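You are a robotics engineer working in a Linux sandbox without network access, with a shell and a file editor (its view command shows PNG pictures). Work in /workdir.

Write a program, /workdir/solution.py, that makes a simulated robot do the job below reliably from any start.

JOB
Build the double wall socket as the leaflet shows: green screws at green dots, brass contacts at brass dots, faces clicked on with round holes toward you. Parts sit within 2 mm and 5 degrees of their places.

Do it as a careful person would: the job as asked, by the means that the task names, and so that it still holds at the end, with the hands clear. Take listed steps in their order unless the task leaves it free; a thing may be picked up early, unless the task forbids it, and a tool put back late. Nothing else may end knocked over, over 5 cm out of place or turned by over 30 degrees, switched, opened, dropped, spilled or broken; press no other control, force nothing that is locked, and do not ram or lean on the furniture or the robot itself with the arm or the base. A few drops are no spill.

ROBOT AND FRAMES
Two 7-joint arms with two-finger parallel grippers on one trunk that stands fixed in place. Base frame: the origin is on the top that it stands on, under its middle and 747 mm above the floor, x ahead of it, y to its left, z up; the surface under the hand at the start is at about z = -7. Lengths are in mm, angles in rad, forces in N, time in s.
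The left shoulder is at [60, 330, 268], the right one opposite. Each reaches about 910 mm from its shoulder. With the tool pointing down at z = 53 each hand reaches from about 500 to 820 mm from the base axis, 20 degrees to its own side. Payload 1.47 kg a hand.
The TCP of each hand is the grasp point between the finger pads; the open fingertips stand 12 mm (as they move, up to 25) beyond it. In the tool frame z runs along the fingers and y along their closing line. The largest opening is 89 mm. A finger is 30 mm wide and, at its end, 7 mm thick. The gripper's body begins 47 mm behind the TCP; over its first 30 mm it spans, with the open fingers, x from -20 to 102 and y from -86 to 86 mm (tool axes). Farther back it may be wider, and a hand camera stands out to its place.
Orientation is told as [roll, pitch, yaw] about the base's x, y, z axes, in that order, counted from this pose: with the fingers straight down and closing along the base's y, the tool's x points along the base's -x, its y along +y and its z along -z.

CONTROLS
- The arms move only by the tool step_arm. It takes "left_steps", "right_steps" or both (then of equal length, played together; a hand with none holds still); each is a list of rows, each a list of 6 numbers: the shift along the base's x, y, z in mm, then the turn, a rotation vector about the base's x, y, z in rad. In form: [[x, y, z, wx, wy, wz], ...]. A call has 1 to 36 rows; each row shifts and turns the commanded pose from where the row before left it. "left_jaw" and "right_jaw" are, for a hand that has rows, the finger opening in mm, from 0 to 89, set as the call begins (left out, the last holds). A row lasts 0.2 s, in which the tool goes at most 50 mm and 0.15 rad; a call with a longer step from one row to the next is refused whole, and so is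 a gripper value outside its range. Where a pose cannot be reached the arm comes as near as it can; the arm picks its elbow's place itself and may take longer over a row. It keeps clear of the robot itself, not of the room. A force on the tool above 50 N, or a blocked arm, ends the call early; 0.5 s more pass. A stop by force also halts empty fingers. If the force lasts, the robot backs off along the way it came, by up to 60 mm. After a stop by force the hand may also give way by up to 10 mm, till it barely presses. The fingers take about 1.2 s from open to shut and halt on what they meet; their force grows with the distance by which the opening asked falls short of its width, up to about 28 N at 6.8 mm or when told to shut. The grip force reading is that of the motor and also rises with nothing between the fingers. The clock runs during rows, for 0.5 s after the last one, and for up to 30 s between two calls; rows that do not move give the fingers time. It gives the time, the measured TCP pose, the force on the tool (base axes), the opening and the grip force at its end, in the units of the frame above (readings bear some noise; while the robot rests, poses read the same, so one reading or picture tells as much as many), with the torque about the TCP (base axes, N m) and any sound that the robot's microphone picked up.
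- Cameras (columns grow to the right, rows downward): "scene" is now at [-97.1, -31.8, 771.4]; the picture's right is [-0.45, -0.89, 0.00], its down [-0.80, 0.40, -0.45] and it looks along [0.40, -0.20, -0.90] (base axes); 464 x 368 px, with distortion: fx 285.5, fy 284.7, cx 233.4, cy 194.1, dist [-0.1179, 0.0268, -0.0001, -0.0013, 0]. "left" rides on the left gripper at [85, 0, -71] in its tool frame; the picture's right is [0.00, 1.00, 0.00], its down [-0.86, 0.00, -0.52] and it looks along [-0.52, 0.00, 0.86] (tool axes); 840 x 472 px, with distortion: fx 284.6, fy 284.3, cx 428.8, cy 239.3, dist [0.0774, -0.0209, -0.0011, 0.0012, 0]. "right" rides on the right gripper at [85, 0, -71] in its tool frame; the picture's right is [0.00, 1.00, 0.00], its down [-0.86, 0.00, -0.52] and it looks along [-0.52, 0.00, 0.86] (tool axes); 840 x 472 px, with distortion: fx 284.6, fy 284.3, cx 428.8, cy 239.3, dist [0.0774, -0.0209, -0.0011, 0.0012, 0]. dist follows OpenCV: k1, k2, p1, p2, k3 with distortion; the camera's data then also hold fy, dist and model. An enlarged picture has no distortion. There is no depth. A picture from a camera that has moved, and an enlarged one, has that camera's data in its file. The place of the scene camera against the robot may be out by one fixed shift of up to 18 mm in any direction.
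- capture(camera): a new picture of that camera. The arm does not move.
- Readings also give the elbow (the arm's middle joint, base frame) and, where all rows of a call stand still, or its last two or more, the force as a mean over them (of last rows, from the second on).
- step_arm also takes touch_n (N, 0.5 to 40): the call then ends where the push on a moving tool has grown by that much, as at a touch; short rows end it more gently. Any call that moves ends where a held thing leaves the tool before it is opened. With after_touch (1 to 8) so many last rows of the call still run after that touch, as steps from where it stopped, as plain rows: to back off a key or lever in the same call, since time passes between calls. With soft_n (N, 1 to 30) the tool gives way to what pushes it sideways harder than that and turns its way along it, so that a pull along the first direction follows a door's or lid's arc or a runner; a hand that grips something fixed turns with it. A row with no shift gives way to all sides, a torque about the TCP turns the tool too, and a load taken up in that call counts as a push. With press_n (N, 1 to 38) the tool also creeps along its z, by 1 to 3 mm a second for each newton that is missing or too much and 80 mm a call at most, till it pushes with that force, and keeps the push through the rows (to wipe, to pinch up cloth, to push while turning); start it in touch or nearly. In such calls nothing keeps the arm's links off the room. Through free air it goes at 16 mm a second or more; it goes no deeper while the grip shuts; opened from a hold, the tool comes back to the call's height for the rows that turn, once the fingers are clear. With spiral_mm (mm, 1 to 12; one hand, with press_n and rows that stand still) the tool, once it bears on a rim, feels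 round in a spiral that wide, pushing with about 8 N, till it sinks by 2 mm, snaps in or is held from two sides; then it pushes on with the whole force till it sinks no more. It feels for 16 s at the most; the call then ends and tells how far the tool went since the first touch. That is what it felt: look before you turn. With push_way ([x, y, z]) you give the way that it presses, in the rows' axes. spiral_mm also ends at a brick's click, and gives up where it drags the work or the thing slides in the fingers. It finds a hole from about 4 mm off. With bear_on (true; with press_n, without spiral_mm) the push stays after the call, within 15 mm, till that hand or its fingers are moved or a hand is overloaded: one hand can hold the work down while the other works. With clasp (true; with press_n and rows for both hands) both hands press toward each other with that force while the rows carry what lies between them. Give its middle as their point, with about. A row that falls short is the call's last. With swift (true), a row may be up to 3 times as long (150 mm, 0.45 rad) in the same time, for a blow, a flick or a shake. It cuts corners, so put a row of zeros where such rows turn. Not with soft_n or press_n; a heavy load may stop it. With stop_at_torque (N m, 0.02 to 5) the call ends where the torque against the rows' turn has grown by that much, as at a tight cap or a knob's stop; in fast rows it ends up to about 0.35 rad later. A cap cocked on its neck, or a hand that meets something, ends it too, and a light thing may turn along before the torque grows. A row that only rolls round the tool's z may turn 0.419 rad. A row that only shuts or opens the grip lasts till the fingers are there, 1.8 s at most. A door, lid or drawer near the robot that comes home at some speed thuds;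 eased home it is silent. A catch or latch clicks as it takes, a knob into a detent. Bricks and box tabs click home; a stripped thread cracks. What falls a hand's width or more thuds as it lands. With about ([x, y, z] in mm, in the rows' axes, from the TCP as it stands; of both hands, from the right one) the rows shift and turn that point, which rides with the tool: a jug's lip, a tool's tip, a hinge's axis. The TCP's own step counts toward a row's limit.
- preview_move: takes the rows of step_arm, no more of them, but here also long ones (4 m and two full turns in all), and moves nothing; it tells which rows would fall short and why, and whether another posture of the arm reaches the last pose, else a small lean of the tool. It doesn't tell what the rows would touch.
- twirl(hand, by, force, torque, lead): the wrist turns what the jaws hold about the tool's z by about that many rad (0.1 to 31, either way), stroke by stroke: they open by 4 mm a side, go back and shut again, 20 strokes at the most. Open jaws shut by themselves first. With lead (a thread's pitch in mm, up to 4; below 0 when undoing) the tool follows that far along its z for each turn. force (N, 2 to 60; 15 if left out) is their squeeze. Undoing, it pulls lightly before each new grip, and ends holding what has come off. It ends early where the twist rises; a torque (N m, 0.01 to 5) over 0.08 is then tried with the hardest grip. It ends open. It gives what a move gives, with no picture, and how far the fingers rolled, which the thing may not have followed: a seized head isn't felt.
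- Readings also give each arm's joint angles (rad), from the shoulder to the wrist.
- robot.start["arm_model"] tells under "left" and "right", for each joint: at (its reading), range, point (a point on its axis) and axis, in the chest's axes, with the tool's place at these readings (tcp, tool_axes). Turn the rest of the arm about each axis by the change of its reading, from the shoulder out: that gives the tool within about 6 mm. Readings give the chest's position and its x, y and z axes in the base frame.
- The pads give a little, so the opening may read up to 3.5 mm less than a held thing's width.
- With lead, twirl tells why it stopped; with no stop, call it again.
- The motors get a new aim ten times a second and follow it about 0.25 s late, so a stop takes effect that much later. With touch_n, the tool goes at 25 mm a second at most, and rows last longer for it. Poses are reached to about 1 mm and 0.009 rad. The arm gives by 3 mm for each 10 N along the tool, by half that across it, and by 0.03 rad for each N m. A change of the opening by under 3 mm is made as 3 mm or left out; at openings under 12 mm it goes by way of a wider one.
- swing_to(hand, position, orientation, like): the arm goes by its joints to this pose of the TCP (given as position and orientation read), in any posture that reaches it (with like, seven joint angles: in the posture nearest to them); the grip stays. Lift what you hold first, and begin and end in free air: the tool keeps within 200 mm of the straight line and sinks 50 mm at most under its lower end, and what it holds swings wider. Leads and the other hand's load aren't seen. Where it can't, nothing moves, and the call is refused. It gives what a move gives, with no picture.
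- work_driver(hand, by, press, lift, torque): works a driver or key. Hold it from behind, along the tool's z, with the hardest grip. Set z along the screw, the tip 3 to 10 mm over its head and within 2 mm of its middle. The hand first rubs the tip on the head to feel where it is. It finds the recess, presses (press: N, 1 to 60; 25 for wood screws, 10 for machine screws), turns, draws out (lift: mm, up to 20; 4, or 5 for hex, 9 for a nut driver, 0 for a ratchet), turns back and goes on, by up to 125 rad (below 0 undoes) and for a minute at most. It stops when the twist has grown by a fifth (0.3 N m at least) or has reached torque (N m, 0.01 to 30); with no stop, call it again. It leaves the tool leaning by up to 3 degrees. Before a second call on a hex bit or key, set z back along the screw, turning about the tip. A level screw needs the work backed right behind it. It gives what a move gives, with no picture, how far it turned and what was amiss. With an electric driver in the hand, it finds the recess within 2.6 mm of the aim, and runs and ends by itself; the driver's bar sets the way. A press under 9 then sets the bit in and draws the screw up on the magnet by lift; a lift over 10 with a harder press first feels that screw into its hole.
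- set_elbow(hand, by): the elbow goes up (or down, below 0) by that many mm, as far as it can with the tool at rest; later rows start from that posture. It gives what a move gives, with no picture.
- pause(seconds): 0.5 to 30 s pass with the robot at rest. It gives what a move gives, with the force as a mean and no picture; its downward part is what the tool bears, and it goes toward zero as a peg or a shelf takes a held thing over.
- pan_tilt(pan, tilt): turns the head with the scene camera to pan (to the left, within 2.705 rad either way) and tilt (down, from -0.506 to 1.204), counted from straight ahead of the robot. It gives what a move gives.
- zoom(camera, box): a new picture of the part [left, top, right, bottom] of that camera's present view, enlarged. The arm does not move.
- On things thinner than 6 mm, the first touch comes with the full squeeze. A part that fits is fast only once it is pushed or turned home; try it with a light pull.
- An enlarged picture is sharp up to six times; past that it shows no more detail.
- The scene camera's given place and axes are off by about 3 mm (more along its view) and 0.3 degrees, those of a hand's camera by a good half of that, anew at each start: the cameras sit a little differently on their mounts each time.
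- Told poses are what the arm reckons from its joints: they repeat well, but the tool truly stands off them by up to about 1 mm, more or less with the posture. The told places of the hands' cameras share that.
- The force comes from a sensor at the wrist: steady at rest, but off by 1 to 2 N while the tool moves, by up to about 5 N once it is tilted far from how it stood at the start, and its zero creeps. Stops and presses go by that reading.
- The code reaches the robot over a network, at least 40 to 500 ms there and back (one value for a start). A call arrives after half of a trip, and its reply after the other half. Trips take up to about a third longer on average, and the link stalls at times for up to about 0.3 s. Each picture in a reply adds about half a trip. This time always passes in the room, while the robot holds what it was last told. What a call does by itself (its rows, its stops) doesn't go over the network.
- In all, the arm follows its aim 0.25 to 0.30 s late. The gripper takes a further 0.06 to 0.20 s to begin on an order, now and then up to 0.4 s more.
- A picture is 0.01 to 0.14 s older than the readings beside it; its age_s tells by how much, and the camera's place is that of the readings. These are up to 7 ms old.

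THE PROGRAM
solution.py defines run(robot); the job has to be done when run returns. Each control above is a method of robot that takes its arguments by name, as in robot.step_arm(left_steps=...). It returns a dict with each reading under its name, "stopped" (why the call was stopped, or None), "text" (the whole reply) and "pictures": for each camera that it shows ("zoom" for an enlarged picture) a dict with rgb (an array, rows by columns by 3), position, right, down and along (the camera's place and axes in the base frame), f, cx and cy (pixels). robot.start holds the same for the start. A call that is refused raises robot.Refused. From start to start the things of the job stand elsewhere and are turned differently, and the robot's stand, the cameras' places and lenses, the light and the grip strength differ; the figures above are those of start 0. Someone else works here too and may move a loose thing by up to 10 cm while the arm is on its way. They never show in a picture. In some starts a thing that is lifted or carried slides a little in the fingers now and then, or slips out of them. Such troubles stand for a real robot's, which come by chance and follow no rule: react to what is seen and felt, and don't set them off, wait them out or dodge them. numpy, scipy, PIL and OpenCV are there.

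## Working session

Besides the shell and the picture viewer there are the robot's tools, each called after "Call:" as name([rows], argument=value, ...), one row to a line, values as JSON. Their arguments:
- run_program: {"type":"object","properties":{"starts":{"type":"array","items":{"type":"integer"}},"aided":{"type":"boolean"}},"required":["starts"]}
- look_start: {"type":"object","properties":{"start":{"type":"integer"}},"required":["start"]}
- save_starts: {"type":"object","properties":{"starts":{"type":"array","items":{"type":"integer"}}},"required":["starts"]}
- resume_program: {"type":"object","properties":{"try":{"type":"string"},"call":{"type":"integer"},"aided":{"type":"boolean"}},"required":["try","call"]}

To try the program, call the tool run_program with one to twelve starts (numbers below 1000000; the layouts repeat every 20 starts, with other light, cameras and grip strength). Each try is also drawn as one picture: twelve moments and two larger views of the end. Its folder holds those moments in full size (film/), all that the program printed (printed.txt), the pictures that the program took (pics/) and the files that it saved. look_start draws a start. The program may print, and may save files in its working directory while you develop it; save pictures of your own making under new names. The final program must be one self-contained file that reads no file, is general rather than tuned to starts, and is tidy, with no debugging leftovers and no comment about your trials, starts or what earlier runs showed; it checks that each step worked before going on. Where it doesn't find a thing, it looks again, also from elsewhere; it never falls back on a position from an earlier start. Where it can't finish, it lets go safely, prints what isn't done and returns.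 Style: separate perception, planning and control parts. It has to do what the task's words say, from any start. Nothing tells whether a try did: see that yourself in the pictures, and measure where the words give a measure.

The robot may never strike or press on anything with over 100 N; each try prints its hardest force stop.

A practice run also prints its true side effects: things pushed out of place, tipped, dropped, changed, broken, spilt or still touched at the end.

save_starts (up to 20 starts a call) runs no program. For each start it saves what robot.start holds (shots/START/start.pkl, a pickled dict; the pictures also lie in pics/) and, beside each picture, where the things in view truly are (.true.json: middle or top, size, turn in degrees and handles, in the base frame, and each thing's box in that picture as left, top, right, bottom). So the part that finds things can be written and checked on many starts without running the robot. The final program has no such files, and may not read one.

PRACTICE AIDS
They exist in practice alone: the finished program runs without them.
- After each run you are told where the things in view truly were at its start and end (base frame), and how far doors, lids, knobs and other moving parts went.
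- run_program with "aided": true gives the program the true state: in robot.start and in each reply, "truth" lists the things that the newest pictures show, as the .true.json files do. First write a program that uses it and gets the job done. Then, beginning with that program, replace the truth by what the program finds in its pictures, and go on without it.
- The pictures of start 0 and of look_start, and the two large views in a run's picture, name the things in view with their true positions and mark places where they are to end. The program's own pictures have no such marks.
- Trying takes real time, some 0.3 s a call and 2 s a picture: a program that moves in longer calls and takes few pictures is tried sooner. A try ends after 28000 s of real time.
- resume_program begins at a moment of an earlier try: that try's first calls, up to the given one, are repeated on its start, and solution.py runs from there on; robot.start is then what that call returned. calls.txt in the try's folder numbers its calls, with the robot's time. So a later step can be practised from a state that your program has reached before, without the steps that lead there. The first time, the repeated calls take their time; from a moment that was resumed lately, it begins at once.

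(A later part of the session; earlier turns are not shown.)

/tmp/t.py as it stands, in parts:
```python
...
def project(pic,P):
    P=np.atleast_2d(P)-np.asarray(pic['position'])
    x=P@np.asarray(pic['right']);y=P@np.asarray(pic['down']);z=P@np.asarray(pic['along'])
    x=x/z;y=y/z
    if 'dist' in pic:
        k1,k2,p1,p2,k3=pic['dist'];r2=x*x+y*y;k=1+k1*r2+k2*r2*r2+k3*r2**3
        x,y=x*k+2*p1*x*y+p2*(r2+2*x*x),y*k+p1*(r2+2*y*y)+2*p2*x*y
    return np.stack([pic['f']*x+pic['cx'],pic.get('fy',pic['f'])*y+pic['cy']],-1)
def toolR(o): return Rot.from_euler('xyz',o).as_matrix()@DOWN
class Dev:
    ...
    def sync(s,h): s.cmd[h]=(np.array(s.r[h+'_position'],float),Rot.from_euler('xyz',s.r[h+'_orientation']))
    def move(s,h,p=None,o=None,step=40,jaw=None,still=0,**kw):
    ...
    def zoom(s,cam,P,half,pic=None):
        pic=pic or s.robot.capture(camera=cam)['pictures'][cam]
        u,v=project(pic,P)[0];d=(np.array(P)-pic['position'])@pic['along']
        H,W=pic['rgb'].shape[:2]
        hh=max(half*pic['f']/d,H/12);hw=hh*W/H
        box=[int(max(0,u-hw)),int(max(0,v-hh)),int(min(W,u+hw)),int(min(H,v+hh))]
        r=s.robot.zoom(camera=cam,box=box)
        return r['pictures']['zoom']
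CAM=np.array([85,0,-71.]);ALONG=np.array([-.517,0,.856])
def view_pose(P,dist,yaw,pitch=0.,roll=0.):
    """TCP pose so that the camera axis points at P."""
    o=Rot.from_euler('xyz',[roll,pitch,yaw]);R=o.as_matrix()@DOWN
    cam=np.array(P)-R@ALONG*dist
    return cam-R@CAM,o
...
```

```bash
cd /workdir
cat dev/base.py > /tmp/t.py; cat >> /tmp/t.py <<'E'
from scipy.optimize import least_squares
np.set_printoptions(precision=3,suppress=True,linewidth=170)
D=pickle.load(open('runs/006_start8/metro8.pkl','rb'))
def camT(pic):
    return Rot.from_matrix(np.array([pic['right'],pic['down'],pic['along']]).T).as_matrix(),np.array(pic['position'])
def fix(pic,x):
    R,p=camT(pic);p=p+R@x[:3];R=R@Rot.from_rotvec(x[3:6]).as_matrix()
    return {**pic,'position':p,'right':R[:,0],'down':R[:,1],'along':R[:,2]}
def ground(pic,uv,z):
    R,p=camT(pic);d=R@[(uv[0]-pic['cx'])/pic['f'],(uv[1]-pic['cy'])/pic['f'],1];return p+d*(z-p[2])/d[2]
obs=[]
for d in D:
    if d['name']!='jig':continue
    im=d['pic']['rgb'].astype(float);g=(im[...,1]-im[...,0])/(im.sum(2)+20);m=((g>.12)&(im[...,1]>im[...,2])).astype(np.uint8)
    n,l,s,c=cv2.connectedComponentsWithStats(m)
    pts=[(ground(d['pic'],c[i],5),c[i]) for i in range(1,n) if s[i,4]>120]
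    pts=sorted([p for p in pts if np.linalg.norm(p[0][:2]-[255,20])<60],key=lambda p:-p[0][1])
    if len(pts)==2: obs.append((d,np.array([p[1] for p in pts])))
cal={}
for h in('left','right'):
    O=[o for o in obs if o[0]['hand']==h]
    def res(x): return np.r_[np.concatenate([(project(fix(d['pic'],x),x[6:].reshape(2,3))-uv).ravel() for d,uv in O]),x[:3]/2*.5,x[3:6]/.003*.5]
    r=least_squares(res,np.r_[np.zeros(6),265,30,5,260,-16,5],loss='soft_l1');print(h,len(O),r.x,np.linalg.norm(r.x[6:9]-r.x[9:]));print(r.fun[:-6].reshape(-1,4).T);cal[h]=r.x[:6]
for d in D: d['pic']=fix(d['pic'],cal[d.get('hand','left')])
pickle.dump(D,open('dev/metro_fixed.pkl','wb'))
E
python3 /tmp/t.py
```

```text
left 14 [  0.556  -1.534  -2.147  -0.001   0.001  -0.001 287.325  26.802   5.872 280.873 -24.93    5.917] 52.132720002669515
[[-0.12   0.265  0.133 -0.047  0.21  -0.147 -0.051 -0.053  0.607  0.457 -0.954 -0.143 -0.067 -0.279]
 [ 0.082  0.143  0.082  0.561  0.244 -0.28  -0.156 -0.291 -0.196  0.445  0.217 -0.468 -0.317  0.027]
 [-0.     0.243 -0.072  0.04   0.308 -0.11  -0.073 -0.045  0.875  0.574 -1.201 -0.201 -0.015 -0.529]
 [-0.159  0.25   0.191  0.8    0.508 -0.358 -0.356 -0.346 -0.157  0.513  0.012 -0.576 -0.4   -0.028]]
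right 7 [ -0.89   -1.15   -0.29    0.003   0.002   0.001 288.262  27.925   4.064 281.73  -25.207   4.044] 53.531873874673366
[[-0.419  0.547 -0.023  0.603 -0.399  0.122 -0.208]
 [-0.668  0.098 -0.567  0.878  0.151 -0.268  0.334]
 [-0.684  0.623 -0.134  0.431 -0.294  0.177 -0.172]
 [-0.484  0.089 -0.546  0.744  0.014 -0.289  0.508]]
```

```bash
cd /workdir && cat >> dev/base.py <<'E'
def camT(pic):
    return Rot.from_matrix(np.array([pic['right'],pic['down'],pic['along']]).T).as_matrix(),np.array(pic['position'])
def fix(pic,x):
    R,p=camT(pic);p=p+R@x[:3];R=R@Rot.from_rotvec(x[3:6]).as_matrix()
    return {**pic,'position':p,'right':R[:,0],'down':R[:,1],'along':R[:,2]}
def ground(pic,uv,z):
    R,p=camT(pic);d=R@[(uv[0]-pic['cx'])/pic['f'],(uv[1]-pic['cy'])/pic['f'],1];return p+d*(z-p[2])/d[2]
E
cat dev/base.py dev/kin.py > solution.py; cat >> solution.py <<'E'
def run(robot):
    d=Dev(robot);data=[]
    def snap(h,name,P,half):
        r=d.r;R=toolR(r[h+'_orientation']);pic=dict(robot.start['pictures'][h])
        pic['position']=r[h+'_position']+R@CAM;pic['along']=R@ALONG;pic['right']=R@[0,1,0];pic['down']=np.cross(pic['along'],pic['right'])
        z=d.zoom(h,P,half,pic);data.append(dict(hand=h,name=name,pic=z,p=r[h+'_position'],o=r[h+'_orientation'],q=r[h+'_joint angles'],open=r[h+'_opening']))
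    def views(h,name,P,half,dist,yaws,pitches=(0,)):
        for i,yaw in enumerate(yaws):
            p,o=view_pose(P,dist,yaw,pitches[i%len(pitches)]);d.sync(h);d.move(h,p,o,still=1);snap(h,name,P,half)
    J=np.array([275,22,15.])
    def trans(h):
        for o in ((0,0,60),(30,60,60),(30,-60,60),(60,0,60),(80,110,160),(80,-110,160),(-20,0,160),(0,0,260)):
            d.sync(h);d.move(h,J+o,[0,0,0],still=2);snap(h,'jigT',J,65)
    r=robot.swing_to(hand='right',position=[68,-730,350],orientation=[0,0,0],like=[-1.531,-0.26,-0.016,1.96,-0.005,1.443,1.597]);d.r={**d.r,**r}
    d.move('left',[300,50,250]);trans('left')
    views('left','jig',J,70,200,(-.3,1.4,2.6),(-.5,))
    d.sync('left');d.move('left',[300,50,200],[0,0,2.6])
    views('left','face',[148,71,8],30,190,(2.2,3.7),(-.5,))
    views('left','br',[197,174,8],40,190,(3,1.5),(-.5,))
    views('left','back2',[390,343,6],30,190,(1.6,.6),(-.5,))
    d.sync('left');d.move('left',[330,150,250],[0,0,0])
    r=robot.swing_to(hand='left',position=[68,730,350],orientation=[0,0,1.57],like=[-1.531,-0.26,-0.016,1.96,-0.005,1.443,-3]);d.r={**d.r,**r}
    r=robot.swing_to(hand='right',position=[300,-100,250],orientation=[0,0,0],like=[.8,-0.26,-0.016,1.96,-0.005,1.443,-2.3]);d.r={**d.r,**r}
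    trans('right')
    views('right','tray',[224,-176,12],35,190,(-1.7,-3.2),(-.5,))
    pickle.dump(data,open('metro8b.pkl','wb'))
E
cat dev/base.py > /tmp/t.py; cat >> /tmp/t.py <<'E'
import glob
from scipy.optimize import least_squares
np.set_printoptions(precision=3,suppress=True,linewidth=170)
for f in sorted(glob.glob('runs/*/metro8b.pkl')):
  D=pickle.load(open(f,'rb'));print(f)
  if 'start8/' in f: D=pickle.load(open('runs/006_start8/metro8.pkl','rb'))+D
  obs=[]
  for d in D:
    if d['name'] not in('jig','jigT'):continue
    im=d['pic']['rgb'].astype(float);g=(im[...,1]-im[...,0])/(im.sum(2)+20);m=((g>.12)&(im[...,1]>im[...,2])).astype(np.uint8)
    n,l,s,c=cv2.connectedComponentsWithStats(m)
    pts=[(ground(d['pic'],c[i],5),c[i]) for i in range(1,n) if s[i,4]>120]
    pts=sorted([p for p in pts if np.linalg.norm(p[0][:2]-[275,20])<70],key=lambda p:-p[0][1])
    if len(pts)==2 and d['o'][1]>-.4: obs.append((d,np.array([p[1] for p in pts])))
  cal={}
  for h in('left','right'):
   for names in (['jigT'],['jigT','jig']):
    O=[o for o in obs if o[0]['hand']==h and o[0]['name'] in names]
    def res(x): return np.r_[np.concatenate([(project(fix(d['pic'],x),x[6:].reshape(2,3))-uv).ravel() for d,uv in O]),x[:3]/2*.5,x[3:6]/.003*.5]
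    r=least_squares(res,np.r_[np.zeros(6),265,30,5,260,-16,5],loss='soft_l1');print(h,len(O),r.x,np.linalg.norm(r.x[6:9]-r.x[9:]),r.fun[:-6].std());cal[h]=r.x[:6]
  if 'start8/' in f:
    for d in D: d['raw']=dict(d['pic']);d['pic']=fix(d['pic'],cal[d.get('hand','left')])
    pickle.dump(D,open('dev/metro_fixed.pkl','wb'))
E
```

```text
(no output)
```

Call:
run_program(starts=[8,28,48], aided=true)

```text
start 8: the program ran to its end; ended at 77 s after 60 calls; force stops 0; side effects: none; picture: runs/008_start8/film.png
truly, at the start (base frame, mm): socket bracket middle [197.0, 174.0, 5.0], turned -3.0 degrees; socket back middle [390.0, 343.0, 3.0], turned 95.0 degrees; tinned contact middle [222.0, -190.0, 10.0], turned -7.0 degrees; socket bracket middle [308.0, 239.0, 5.0], turned -168.0 degrees; socket back middle [391.0, 70.0, 3.0], turned -121.0 degrees; brass contact middle [226.0, -161.0, 10.0], turned -7.0 degrees; tinned contact middle [219.0, -220.0, 10.0], turned -7.0 degrees; wall plate middle [269.0, -321.0, -3.0], turned 154.0 degrees; socket face middle [51.0, -207.0, 4.0], turned -163.0 degrees; socket face middle [148.0, 71.0, 4.0], turned -144.0 degrees; leaflet middle [564.0, 28.0, 127.0], turned -107.0 degrees; zinc bracket middle [372.0, -446.0, 5.0], turned 7.0 degrees; zinc bracket middle [257.0, -447.0, 5.0], turned 80.0 degrees; zinc bracket middle [366.0, -535.0, 5.0], turned -179.0 degrees; zinc bracket middle [177.0, -449.0, 5.0], turned -86.0 degrees
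truly, at the end (base frame, mm): socket bracket middle [197.0, 174.0, 5.0], turned -3.0 degrees; socket back middle [390.0, 343.0, 3.0], turned 95.0 degrees; brass contact middle [230.0, -131.0, 10.0], turned -7.0 degrees; tinned contact middle [222.0, -190.0, 10.0], turned -7.0 degrees; socket bracket middle [308.0, 239.0, 5.0], turned -168.0 degrees; socket back middle [391.0, 70.0, 3.0], turned -121.0 degrees; brass contact middle [226.0, -161.0, 10.0], turned -7.0 degrees; tinned contact middle [219.0, -220.0, 10.0], turned -7.0 degrees; wall plate middle [269.0, -321.0, -3.0], turned 154.0 degrees; socket face middle [51.0, -207.0, 4.0], turned -163.0 degrees; socket face middle [148.0, 71.0, 4.0], turned -144.0 degrees; zinc bracket middle [257.0, -447.0, 5.0], turned 80.0 degrees; zinc bracket middle [372.0, -446.0, 5.0], turned 7.0 degrees; zinc bracket middle [177.0, -449.0, 5.0], turned -86.0 degrees; leaflet middle [564.0, 28.0, 127.0], turned -107.0 degrees; zinc bracket middle [366.0, -535.0, 5.0], turned -179.0 degrees
 82.1] at [252.2, 166.2, 82.3] [0.007, -0.503, 2.995] F [0.1, 0.0, 0.2] open 88.8 0.0 q [0.325, -0.089, 0.22, 2.597, 0.236, 1.112, 0.239] None []
left -> [193.1 118.6  82.1] at [192.3, 119.2, 81.8] [0.0, -0.497, 1.503] F [0.4, 0.2, 0.0] open 88.8 0.1 q [0.653, -0.129, 0.536, 2.627, -0.171, 1.08, -0.353] None []
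left -> [391.6 287.5  80.1] at [392.3, 287.7, 80.5] [-0.002, -0.497, 1.599] F [0.3, 0.2, -0.1] open 88.8 0.0 q [0.237, -0.023, 0.138, 2.56, -0.59, 0.904, -0.728] None []
left -> [344.2 311.6  80.1] at [343.6, 311.1, 79.5] [0.002, -0.503, 0.599] F [0.3, 0.1, -0.1] open 88.8 0.0 q [0.157, -0.503, -0.042, 3.079, -1.127, 0.382, -1.396] None []
left -> [330. 150. 250.] at [329.7, 149.4, 250.2] [0.0, -0.002, 0.002] F [0.1, 0.1, 0.0] open 88.8 0.2 q [0.942, -0.543, -0.298, 2.456, -0.164, 1.213, -2.395] None []
right -> [275.  22.  75.] at [275.4, 22.2, 74.9] [0.003, 0.002, -0.002] F [0.1, -0.6, 0.1] open 88.8 0.1 q [1.026, 0.077, -0.005, 2.447, 0.005, 0.614, -2.124] None []
right -> [305.  82.  75.] at [305.0, 82.3, 74.5] [0.003, 0.002, 0.0] F [0.2, -0.3, -0.3] open 88.8 0.0 q [1.023, 0.262, 0.01, 2.196, 0.0, 0.682, -2.108] None []
right -> [305. -38.  75.] at [304.8, -38.3, 75.1] [-0.003, 0.0, 0.0] F [0.4, -0.3, -0.2] open 88.8 0.0 q [0.906, -0.014, -0.033, 2.557, -0.005, 0.602, -2.264] None []
right -> [335.  22.  75.] at [334.9, 22.5, 74.6] [0.0, -0.007, 0.0] F [0.2, -0.3, 0.1] open 88.8 0.1 q [0.916, 0.171, -0.007, 2.325, -0.005, 0.642, -2.227] None []
right -> [355. 132. 175.] at [354.7, 131.7, 175.6] [0.002, 0.002, 0.002] F [0.0, -0.3, -0.2] open 88.8 0.1 q [1.031, 0.305, -0.033, 1.806, 0.016, 1.031, -2.152] None []
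right -> [355. -88. 175.] at [355.4, -87.6, 174.6] [-0.004, 0.0, 0.002] F [0.3, -0.4, -0.2] open 88.8 0.0 q [0.836, -0.227, -0.143, 2.438, -0.044, 0.93, -2.421] None []
right -> [255.  22. 175.] at [255.2, 21.5, 175.7] [-0.002, 0.001, 0.0] F [0.5, -0.6, -0.2] open 88.8 0.0 q [0.983, -0.159, 0.079, 2.37, 0.016, 0.932, -2.089] None []
right -> [275.  22. 275.] at [275.7, 22.2, 274.7] [0.002, -0.002, 0.0] F [0.5, 0.1, 0.2] open 88.8 0.1 q [1.028, -0.218, -0.005, 2.138, -0.002, 1.22, -2.119] None []
right -> [ 231.2 -120.9   86.1] at [231.1, -120.9, 86.0] [0.005, -0.499, -1.7] F [0.7, 0.2, 0.0] open 88.8 0.1 q [0.82, -0.049, 0.216, 2.538, -0.206, 1.122, -0.274] None []
right -> [ 279.5 -179.2   86.1] at [279.4, -179.6, 86.0] [-0.007, -0.497, 3.082] F [-0.1, -0.2, 0.1] open 88.8 0.1 q [0.492, -0.075, -0.07, 2.571, 0.251, 1.105, 0.318] None []

start 28: the program ran to its end; ended at 90 s after 60 calls; force stops 0; side effects: none; picture: runs/008_start28/film.png
truly, at the start (base frame, mm): socket bracket middle [197.0, 174.0, 8.0], turned -3.0 degrees; socket back middle [390.0, 343.0, 6.0], turned 95.0 degrees; brass contact middle [230.0, -131.0, 13.0], turned -7.0 degrees; tinned contact middle [222.0, -190.0, 13.0], turned -7.0 degrees; socket bracket middle [308.0, 239.0, 8.0], turned -168.0 degrees; socket back middle [391.0, 70.0, 6.0], turned -121.0 degrees; brass contact middle [226.0, -161.0, 13.0], turned -7.0 degrees; tinned contact middle [219.0, -220.0, 13.0], turned -7.0 degrees; wall plate middle [269.0, -321.0, 0.0], turned 154.0 degrees; socket face middle [51.0, -207.0, 7.0], turned -163.0 degrees; socket face middle [148.0, 71.0, 7.0], turned -144.0 degrees; leaflet middle [564.0, 28.0, 130.0], turned -107.0 degrees; zinc bracket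 middle [372.0, -446.0, 8.0], turned 7.0 degrees; zinc bracket middle [257.0, -447.0, 8.0], turned 80.0 degrees; zinc bracket middle [366.0, -535.0, 8.0], turned -179.0 degrees; zinc bracket middle [177.0, -449.0, 8.0], turned -86.0 degrees
truly, at the end (base frame, mm): socket bracket middle [197.0, 174.0, 8.0], turned -3.0 degrees; socket back middle [390.0, 343.0, 6.0], turned 95.0 degrees; brass contact middle [230.0, -131.0, 13.0], turned -7.0 degrees; tinned contact middle [222.0, -190.0, 13.0], turned -7.0 degrees; socket bracket middle [308.0, 239.0, 8.0], turned -168.0 degrees; socket back middle [391.0, 70.0, 6.0], turned -121.0 degrees; brass contact middle [226.0, -161.0, 13.0], turned -7.0 degrees; tinned contact middle [219.0, -220.0, 13.0], turned -7.0 degrees; wall plate middle [269.0, -321.0, 0.0], turned 154.0 degrees; socket face middle [51.0, -207.0, 7.0], turned -163.0 degrees; socket face middle [148.0, 71.0, 7.0], turned -144.0 degrees; zinc bracket middle [257.0, -447.0, 8.0], turned 80.0 degrees; zinc bracket middle [372.0, -446.0, 8.0], turned 7.0 degrees; zinc bracket middle [177.0, -449.0, 8.0], turned -86.0 degrees; leaflet middle [564.0, 28.0, 130.0], turned -107.0 degrees; zinc bracket middle [366.0, -535.0, 8.0], turned -179.0 degrees
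9, 0.705] None []
left -> [252.  166.2  82.1] at [252.1, 166.9, 82.6] [-0.004, -0.499, 3.0] F [-1.4, 0.9, 0.1] open 88.9 0.1 q [0.269, -0.094, 0.281, 2.599, 0.236, 1.114, 0.244] None []
left -> [193.1 118.6  82.1] at [192.4, 117.4, 82.1] [0.007, -0.503, 1.495] F [-0.7, -0.3, 0.7] open 88.9 0.1 q [0.6, -0.12, 0.59, 2.615, -0.168, 1.089, -0.36] None []
left -> [391.6 287.5  80.1] at [392.1, 288.0, 80.1] [0.002, -0.499, 1.604] F [-0.9, -0.2, 0.7] open 88.9 0.0 q [0.185, -0.019, 0.188, 2.557, -0.586, 0.906, -0.728] None []
left -> [344.2 311.6  80.1] at [344.1, 312.4, 80.6] [-0.001, -0.501, 0.599] F [0.9, -0.9, 0.7] open 88.9 0.0 q [0.12, -0.508, -0.01, 3.084, -1.098, 0.363, -1.429] None []
left -> [330. 150. 250.] at [329.3, 149.0, 249.5] [-0.002, 0.0, 0.003] F [0.1, -0.2, 0.2] open 88.9 0.1 q [0.923, -0.539, -0.283, 2.457, -0.152, 1.21, -2.405] None []
right -> [275.  22.  75.] at [274.6, 21.7, 75.1] [-0.001, 0.0, 0.0] F [-0.1, 0.0, 0.3] open 88.9 0.0 q [1.019, 0.077, 0.003, 2.447, 0.0, 0.62, -2.117] None []
right -> [305.  82.  75.] at [304.8, 81.8, 75.0] [0.0, 0.0, 0.0] F [-0.1, 0.1, 0.1] open 88.9 0.0 q [1.016, 0.26, 0.019, 2.194, -0.007, 0.688, -2.101] None []
right -> [305. -38.  75.] at [305.3, -37.7, 75.4] [0.0, 0.0, 0.0] F [0.2, 0.0, 0.0] open 88.9 0.0 q [0.895, -0.012, -0.023, 2.557, 0.0, 0.599, -2.269] None []
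right -> [335.  22.  75.] at [335.1, 22.4, 74.8] [0.0, 0.0, 0.0] F [0.0, 0.0, 0.1] open 88.9 0.0 q [0.981, 0.175, -0.073, 2.318, 0.021, 0.651, -2.248] None []
right -> [355. 132. 175.] at [354.8, 131.7, 175.3] [0.0, 0.0, 0.0] F [0.1, 0.2, -0.2] open 88.9 0.1 q [1.016, 0.305, -0.016, 1.805, 0.005, 1.031, -2.142] None []
right -> [355. -88. 175.] at [354.6, -88.0, 174.4] [0.0, 0.0, 0.0] F [-0.1, 0.1, -0.1] open 88.9 0.0 q [0.89, -0.232, -0.197, 2.442, -0.056, 0.927, -2.409] None []
right -> [255.  22. 175.] at [255.2, 21.7, 175.0] [-0.001, 0.0, 0.0] F [-0.1, 0.1, 0.0] open 88.9 0.0 q [1.037, -0.157, 0.026, 2.372, 0.005, 0.929, -2.08] None []
right -> [275.  22. 275.] at [275.1, 22.1, 275.3] [0.0, 0.0, 0.0] F [0.0, 0.2, -0.1] open 88.9 0.1 q [1.011, -0.216, 0.012, 2.133, 0.002, 1.225, -2.121] None []
right -> [ 231.2 -120.9   86.1] at [230.9, -120.6, 84.8] [0.004, -0.501, -1.702] F [-1.8, 1.4, -0.1] open 88.9 0.0 q [0.806, -0.04, 0.229, 2.534, -0.206, 1.121, -0.272] None []
right -> [ 279.5 -179.2   86.1] at [279.4, -178.5, 86.5] [-0.002, -0.499, 3.084] F [0.7, 1.4, 0.1] open 88.9 0.1 q [0.482, -0.073, -0.056, 2.567, 0.25, 1.108, 0.321] None []

start 48: the program ran to its end; ended at 86 s after 60 calls; force stops 0; side effects: none; picture: runs/008_start48/film.png
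truly, at the start (base frame, mm): socket bracket middle [197.0, 174.0, 5.0], turned -3.0 degrees; socket back middle [390.0, 343.0, 3.0], turned 95.0 degrees; brass contact middle [230.0, -131.0, 10.0], turned -7.0 degrees; tinned contact middle [222.0, -190.0, 10.0], turned -7.0 degrees; socket bracket middle [308.0, 239.0, 5.0], turned -168.0 degrees; socket back middle [391.0, 70.0, 3.0], turned -121.0 degrees; brass contact middle [226.0, -161.0, 10.0], turned -7.0 degrees; tinned contact middle [219.0, -220.0, 10.0], turned -7.0 degrees; wall plate middle [269.0, -321.0, -2.0], turned 154.0 degrees; socket face middle [51.0, -207.0, 4.0], turned -163.0 degrees; socket face middle [148.0, 71.0, 4.0], turned -144.0 degrees; leaflet middle [564.0, 28.0, 128.0], turned -107.0 degrees; zinc bracket middle [372.0, -446.0, 5.0], turned 7.0 degrees; zinc bracket middle [257.0, -447.0, 5.0], turned 80.0 degrees; zinc bracket middle [366.0, -535.0, 5.0], turned -179.0 degrees; zinc bracket middle [177.0, -449.0, 5.0], turned -86.0 degrees
truly, at the end (base frame, mm): socket bracket middle [197.0, 174.0, 5.0], turned -3.0 degrees; socket back middle [390.0, 343.0, 3.0], turned 95.0 degrees; brass contact middle [230.0, -131.0, 10.0], turned -7.0 degrees; tinned contact middle [222.0, -190.0, 10.0], turned -7.0 degrees; socket bracket middle [308.0, 239.0, 5.0], turned -168.0 degrees; socket back middle [391.0, 70.0, 3.0], turned -121.0 degrees; brass contact middle [226.0, -161.0, 10.0], turned -7.0 degrees; tinned contact middle [219.0, -220.0, 10.0], turned -7.0 degrees; wall plate middle [269.0, -321.0, -2.0], turned 154.0 degrees; socket face middle [51.0, -207.0, 4.0], turned -163.0 degrees; socket face middle [148.0, 71.0, 4.0], turned -144.0 degrees; zinc bracket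 middle [257.0, -447.0, 5.0], turned 80.0 degrees; zinc bracket middle [372.0, -446.0, 5.0], turned 7.0 degrees; zinc bracket middle [177.0, -449.0, 5.0], turned -86.0 degrees; leaflet middle [564.0, 28.0, 128.0], turned -107.0 degrees; zinc bracket middle [366.0, -535.0, 5.0], turned -179.0 degrees
2.1] at [251.4, 166.3, 82.7] [0.002, -0.501, 2.997] F [-0.4, -0.4, -0.1] open 88.8 0.1 q [0.227, -0.098, 0.323, 2.601, 0.244, 1.114, 0.236] None []
left -> [193.1 118.6  82.1] at [192.9, 119.3, 81.9] [-0.005, -0.501, 1.498] F [-0.5, 0.7, 0.6] open 88.8 0.1 q [0.564, -0.136, 0.63, 2.627, -0.166, 1.079, -0.363] None []
left -> [391.6 287.5  80.1] at [391.9, 287.2, 79.5] [0.0, -0.494, 1.599] F [-0.1, 0.8, 0.7] open 88.8 0.1 q [0.148, -0.023, 0.225, 2.562, -0.585, 0.897, -0.731] None []
left -> [344.2 311.6  80.1] at [343.6, 311.9, 79.9] [0.002, -0.508, 0.605] F [0.0, 0.8, 0.2] open 88.8 0.0 q [0.063, -0.51, 0.072, 3.087, -1.061, 0.346, -1.429] None []
left -> [330. 150. 250.] at [329.2, 149.0, 250.4] [-0.002, 0.003, -0.001] F [0.0, -0.1, 0.1] open 88.8 0.0 q [0.887, -0.534, -0.251, 2.454, -0.133, 1.211, -2.428] None []
right -> [275.  22.  75.] at [274.8, 21.9, 75.5] [0.0, 0.0, 0.0] F [-0.2, -0.1, -0.3] open 88.8 0.0 q [1.018, 0.075, 0.005, 2.447, -0.002, 0.62, -2.117] None []
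right -> [305.  82.  75.] at [304.8, 82.1, 75.0] [-0.002, 0.0, 0.0] F [-0.3, 0.0, -0.3] open 88.8 0.2 q [1.014, 0.262, 0.021, 2.192, -0.009, 0.688, -2.1] None []
right -> [305. -38.  75.] at [304.7, -37.8, 75.2] [0.004, -0.002, -0.002] F [-0.1, 0.2, -0.2] open 88.8 0.0 q [0.895, -0.016, -0.021, 2.562, 0.0, 0.592, -2.267] None []
right -> [335.  22.  75.] at [335.2, 22.3, 74.3] [0.0, 0.002, 0.0] F [0.1, 0.0, -0.4] open 88.8 0.1 q [0.979, 0.176, -0.072, 2.318, 0.024, 0.651, -2.251] None []
right -> [355. 132. 175.] at [355.2, 131.3, 175.7] [0.0, 0.002, 0.0] F [-0.2, 0.1, -0.4] open 88.8 0.0 q [1.014, 0.305, -0.014, 1.805, 0.007, 1.033, -2.145] None []
right -> [355. -88. 175.] at [355.1, -88.4, 174.6] [0.0, 0.002, -0.002] F [-0.4, 0.2, -0.2] open 88.8 0.1 q [0.881, -0.23, -0.19, 2.442, -0.052, 0.929, -2.414] None []
right -> [255.  22. 175.] at [255.0, 21.7, 175.3] [0.0, -0.007, 0.0] F [-0.1, 0.2, -0.3] open 88.8 0.1 q [1.028, -0.161, 0.038, 2.375, 0.0, 0.923, -2.077] None []
right -> [275.  22. 275.] at [275.7, 22.4, 275.5] [0.004, 0.0, 0.002] F [-0.3, 0.1, -0.4] open 88.8 0.1 q [1.002, -0.216, 0.017, 2.135, 0.007, 1.222, -2.126] None []
right -> [ 231.2 -120.9   86.1] at [231.1, -120.4, 85.1] [-0.005, -0.499, -1.702] F [-0.4, -0.1, -0.2] open 88.8 0.1 q [0.798, -0.042, 0.234, 2.532, -0.197, 1.122, -0.281] None []
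right -> [ 279.5 -179.2   86.1] at [280.0, -178.9, 86.0] [0.003, -0.498, 3.084] F [-1.2, -0.4, -0.6] open 88.8 0.2 q [0.476, -0.07, -0.047, 2.564, 0.244, 1.108, 0.325] None []
```

```bash
cd /workdir && python3 /tmp/t.py
```

```text
runs/008_start28/metro8b.pkl
left 8 [ -0.019   0.028  -0.048  -0.002  -0.001   0.003 286.993  26.376   9.557 280.52  -25.265   9.483] 52.04540228608496 0.3789704617009469
left 8 [ -0.019   0.028  -0.048  -0.002  -0.001   0.003 286.993  26.376   9.557 280.52  -25.265   9.483] 52.04540228608496 0.3789704617009469
right 8 [  0.013   0.015   0.017  -0.001   0.001   0.002 287.809  26.999  10.425 281.473 -24.585  10.431] 51.97120614825113 0.2481113281284358
right 8 [  0.013   0.015   0.017  -0.001   0.001   0.002 287.809  26.999  10.425 281.473 -24.585  10.431] 51.97120614825113 0.2481113281284358
runs/008_start48/metro8b.pkl
left 8 [ -0.114   0.092  -0.075  -0.003   0.002  -0.001 289.106  31.419   2.975 282.843 -20.176   2.969] 51.97410285417556 0.3941049897273253
left 8 [ -0.114   0.092  -0.075  -0.003   0.002  -0.001 289.106  31.419   2.975 282.843 -20.176   2.969] 51.97410285417556 0.3941049897273253
right 8 [ -0.079   0.071  -0.436   0.      0.003   0.002 284.99   27.975  11.359 278.717 -23.587  11.293] 51.94200921920258 0.30878218844190386
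right 8 [ -0.079   0.071  -0.436   0.      0.003   0.002 284.99   27.975  11.359 278.717 -23.587  11.293] 51.94200921920258 0.30878218844190386
runs/008_start8/metro8b.pkl
left 8 [  0.148   0.162  -0.135   0.003   0.     -0.001 288.991  26.306   5.067 282.545 -25.278   5.159] 51.98564406062734 0.4621010825438533
left 22 [  0.629  -0.957  -1.804   0.002   0.     -0.001 287.247  26.783   5.901 280.806 -24.821   5.978] 52.00473014268632 0.43078754800416474
right 8 [  0.278   0.187  -0.049   0.003   0.001   0.    285.574  28.781   9.573 279.236 -22.839   9.558] 52.008148567706534 0.4094213724782234
right 15 [ -0.806   1.605   0.956   0.003   0.001   0.    287.287  27.707   9.506 280.961 -23.908   9.485] 52.00177512246098 0.45029129871122503
```

```bash
cd /workdir
cat > dev/rect.py <<'E'
from base import *
def rect(pic,c,yaw,z,xr,yr,s=8,grid=5,gain=1):
    xs=np.arange(xr[0],xr[1],1/s);ys=np.arange(yr[1],yr[0],-1/s);X,Y=np.meshgrid(xs,ys)
    R=Rot.from_euler('z',yaw).as_matrix();P=np.stack([X,Y,0*X+z],-1).reshape(-1,3)@R.T+c
    uv=project(pic,P).reshape(*X.shape,2).astype(np.float32)
    im=cv2.remap(pic['rgb'],uv[...,0],uv[...,1],cv2.INTER_CUBIC)[...,::-1];im=np.clip(im*float(gain),0,255).astype(np.uint8);o=im.copy()
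    for x in range(-200,200,grid):
        u=int(round((x-xr[0])*s));v=int(round((yr[1]-x)*s))
        cv2.line(o,(u,0),(u,9999),(255,255,255),1);cv2.line(o,(0,v),(9999,v),(255,255,255),1)
    im=cv2.addWeighted(im,.8,o,.2,0)
    for x in range(-200,200,grid):
        u=int(round((x-xr[0])*s));v=int(round((yr[1]-x)*s))
        cv2.putText(im,str(x),(u-8,10),0,.35,(0,255,255));cv2.putText(im,str(x),(0,v+4),0,.35,(0,255,255))
    return im
E
cd dev; cat > /tmp/t.py <<'E'
import sys;sys.path.insert(0,'/workdir/dev')
from rect import *
D=pickle.load(open('metro_fixed.pkl','rb'))
print([(i,d['name'],round(d['o'][2],1),round(d['o'][1],1)) for i,d in enumerate(D) if d['name'] not in('jigsmall','jigT')])
a,b=np.array([287.247,26.783,5.94]),np.array([280.806,-24.821,5.94]);yaw=np.arctan2(*(a-b)[1::-1])-np.pi/2;print(yaw)
R=Rot.from_euler('z',yaw).as_matrix();c=(a+b)/2-R@[9,-20,0];print(c)
p=D[12]['pic']
cv2.imwrite('../view/a.png',np.hstack([rect(p,c,yaw,0,(-72,72),(-10,90),7),rect(p,c,yaw,19.5,(-62,62),(-10,90),7)]))
i=[i for i,d in enumerate(D) if d['name']=='jig' and d['o'][1]<-.4]
cv2.imwrite('../view/b.png',np.hstack([cv2.resize(D[k]['pic']['rgb'][::-1,::-1,::-1][60:420,170:670],None,fx=2,fy=2,interpolation=cv2.INTER_CUBIC) for k in i[:2]]))
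E
python3 /tmp/t.py
```

```text
[(0, 'jig', -0.7, 0.0), (1, 'jig', 0.0, -0.0), (2, 'jig', 0.8, 0.0), (3, 'jig', 1.6, -0.0), (4, 'jig', 2.4, 0.0), (5, 'jig', 3.1, 0.0), (6, 'jig', -2.4, 0.0), (7, 'jig', -2.4, 0.3), (8, 'jig', 3.1, -0.2), (9, 'jig', 2.4, 0.3), (10, 'jig', 1.6, -0.2), (11, 'jig', 0.8, 0.3), (12, 'jig', -0.0, -0.2), (13, 'jig', -0.7, 0.3), (35, 'face', -0.0, -0.0), (36, 'face', 0.8, 0.3), (37, 'face', 1.6, -0.2), (38, 'face', 2.4, 0.0), (39, 'face', 3.1, 0.3), (40, 'face', -2.4, -0.2), (41, 'back', 2.0, -0.0), (42, 'back', 1.4, 0.3), (43, 'back', 0.7, -0.2), (44, 'back', -0.0, 0.0), (45, 'back', -0.7, 0.3), (46, 'br', 0.0, -0.0), (47, 'br', 0.8, 0.3), (48, 'br', 1.6, -0.2), (49, 'br', 2.4, 0.0), (50, 'br', 3.0, 0.3), (51, 'back2', -2.4, 0.0), (52, 'back2', 3.1, 0.3), (53, 'back2', 2.2, -0.2), (54, 'back2', 1.4, -0.0), (55, 'back2', 0.7, 0.3), (56, 'back2', 0.2, -0.2), (57, 'jaw', 0.5, 0.0), (58, 'jaw', 0.5, 0.0), (59, 'jaw', 0.5, 0.0), (60, 'jaw', 0.5, 0.0), (61, 'jaw', 0.5, 0.0), (62, 'jaw', 0.5, 0.0), (63, 'jaw', 0.5, 0.0), (64, 'jaw', 0.5, 0.0), (65, 'jaw', 0.5, 0.0), (66, 'jig', 0.7, 0.0), (67, 'jig', 0.0, -0.0), (68, 'jig', -0.8, -0.0), (69, 'jig', -1.6, 0.0), (70, 'jig', -2.4, 0.0), (71, 'jig', -3.1, 0.0), (72, 'jig', 2.4, -0.0), (73, 'tray', 2.4, -0.0), (74, 'tray', -3.1, 0.3), (75, 'tray', -2.4, 0.0), (76, 'tray', -1.6, 0.3), (77, 'tray', -0.8, 0.0), (78, 'tray', 0.0, 0.3), (79, 'tray', 0.7, 0.0), (80, 'plate', -0.5, 0.3), (81, 'plate', -1.2, 0.2), (82, 'plate', -2.0, -0.0), (83, 'plate', -2.7, 0.3), (84, 'plate', 2.7, 0.2), (93, 'jig', -0.3, -0.5), (94, 'jig', 1.4, -0.5), (95, 'jig', 2.6, -0.5), (96, 'face', 2.2, -0.5), (97, 'face', -2.6, -0.5), (98, 'br', 3.0, -0.5), (99, 'br', 1.5, -0.5), (100, 'back2', 1.6, -0.5), (101, 'back2', 0.6, -0.5), (110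, 'tray', -1.7, -0.5), (111, 'tray', 3.1, -0.5)]
-0.12417372840473129
[277.57289423  21.94170067   5.94      ]
```

View /workdir/view/a.png

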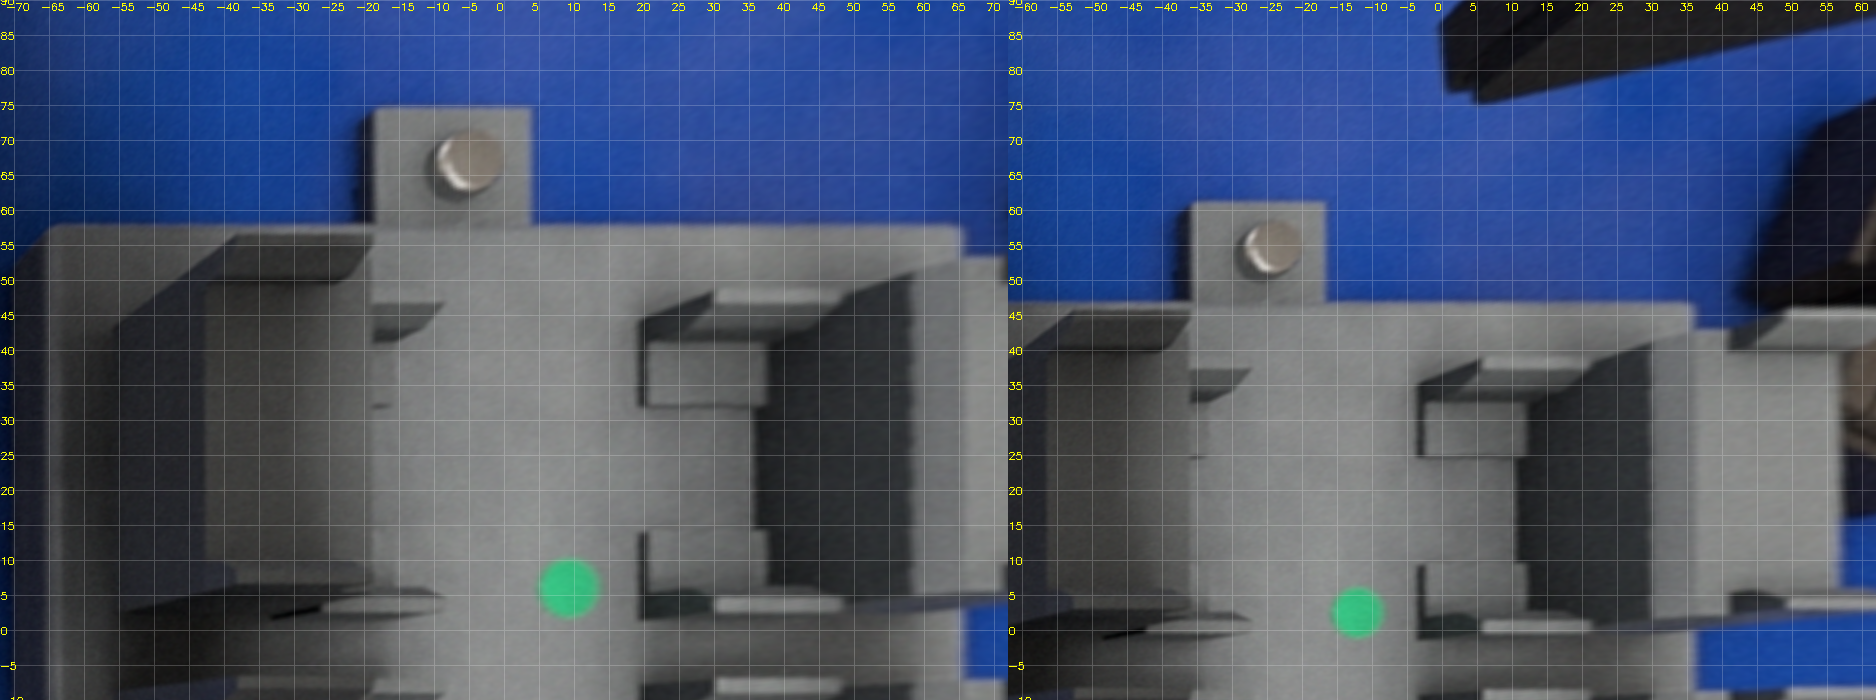

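View /workdir/view/b.png

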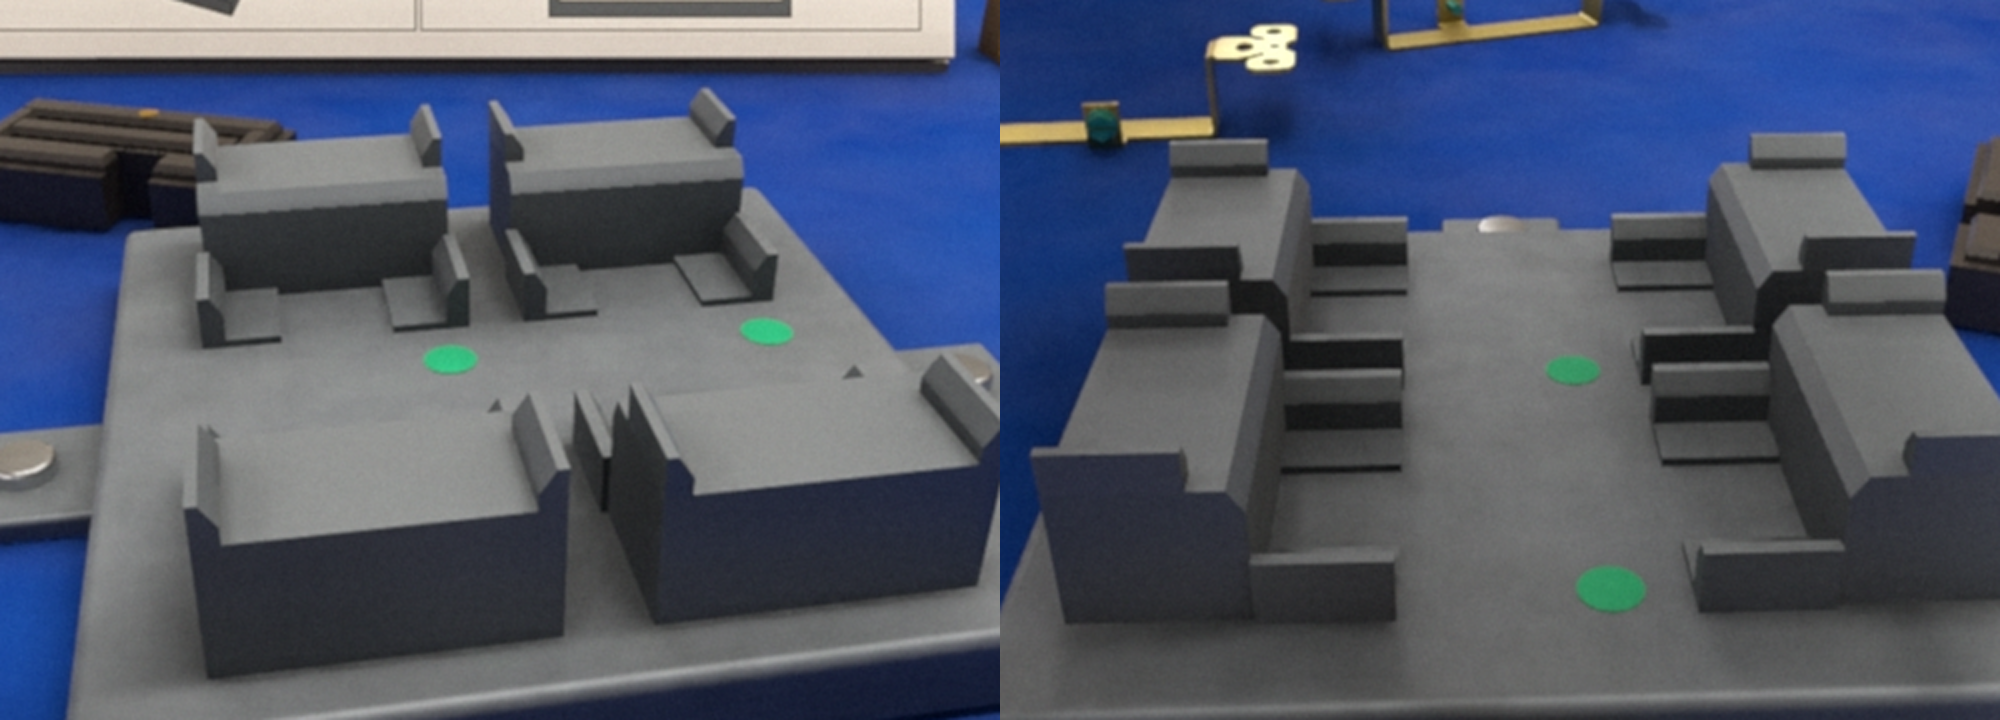

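```bash
cd /workdir/dev; cat > /tmp/t.py <<'E'
import sys;sys.path.insert(0,'/workdir/dev')
from rect import *
D=pickle.load(open('metro_fixed.pkl','rb'))
r=np.radians
a=rect(D[50]['pic'],[308,239,-6],r(-168),20.4,(20,58),(-20,20),12)
b=rect(D[50]['pic'],[308,239,-6],r(-168),1.2,(-40,42),(-20,20),12)
c=rect(D[55]['pic'],[390,343,-6],r(95),16,(-38,38),(-20,20),12,gain=2)
d=rect(D[36]['pic'],[148,71,-6],r(-144),18.5,(-38,38),(-20,20),12)
e=rect(D[78]['pic'],[226,-161,-2.5],r(-7),24,(0,32),(-20,20),12)
cv2.imwrite('../view/a.png',np.vstack([np.hstack([a,b,e]),np.hstack([c,d])]))
def crop(k,g=1,y=110,x=230): return np.clip(cv2.resize(D[k]['pic']['rgb'][::-1,::-1,::-1][y:y+260,x:x+400],None,fx=1.65,fy=1.65,interpolation=cv2.INTER_CUBIC)*float(g),0,255).astype(np.uint8)
cv2.imwrite('../view/b.png',np.vstack([np.hstack([crop(96),crop(98),crop(99,x=330)]),np.hstack([crop(100,2.5),crop(101,2.5),crop(111)])]))
E
python3 /tmp/t.py
```

```text
(no output)
```

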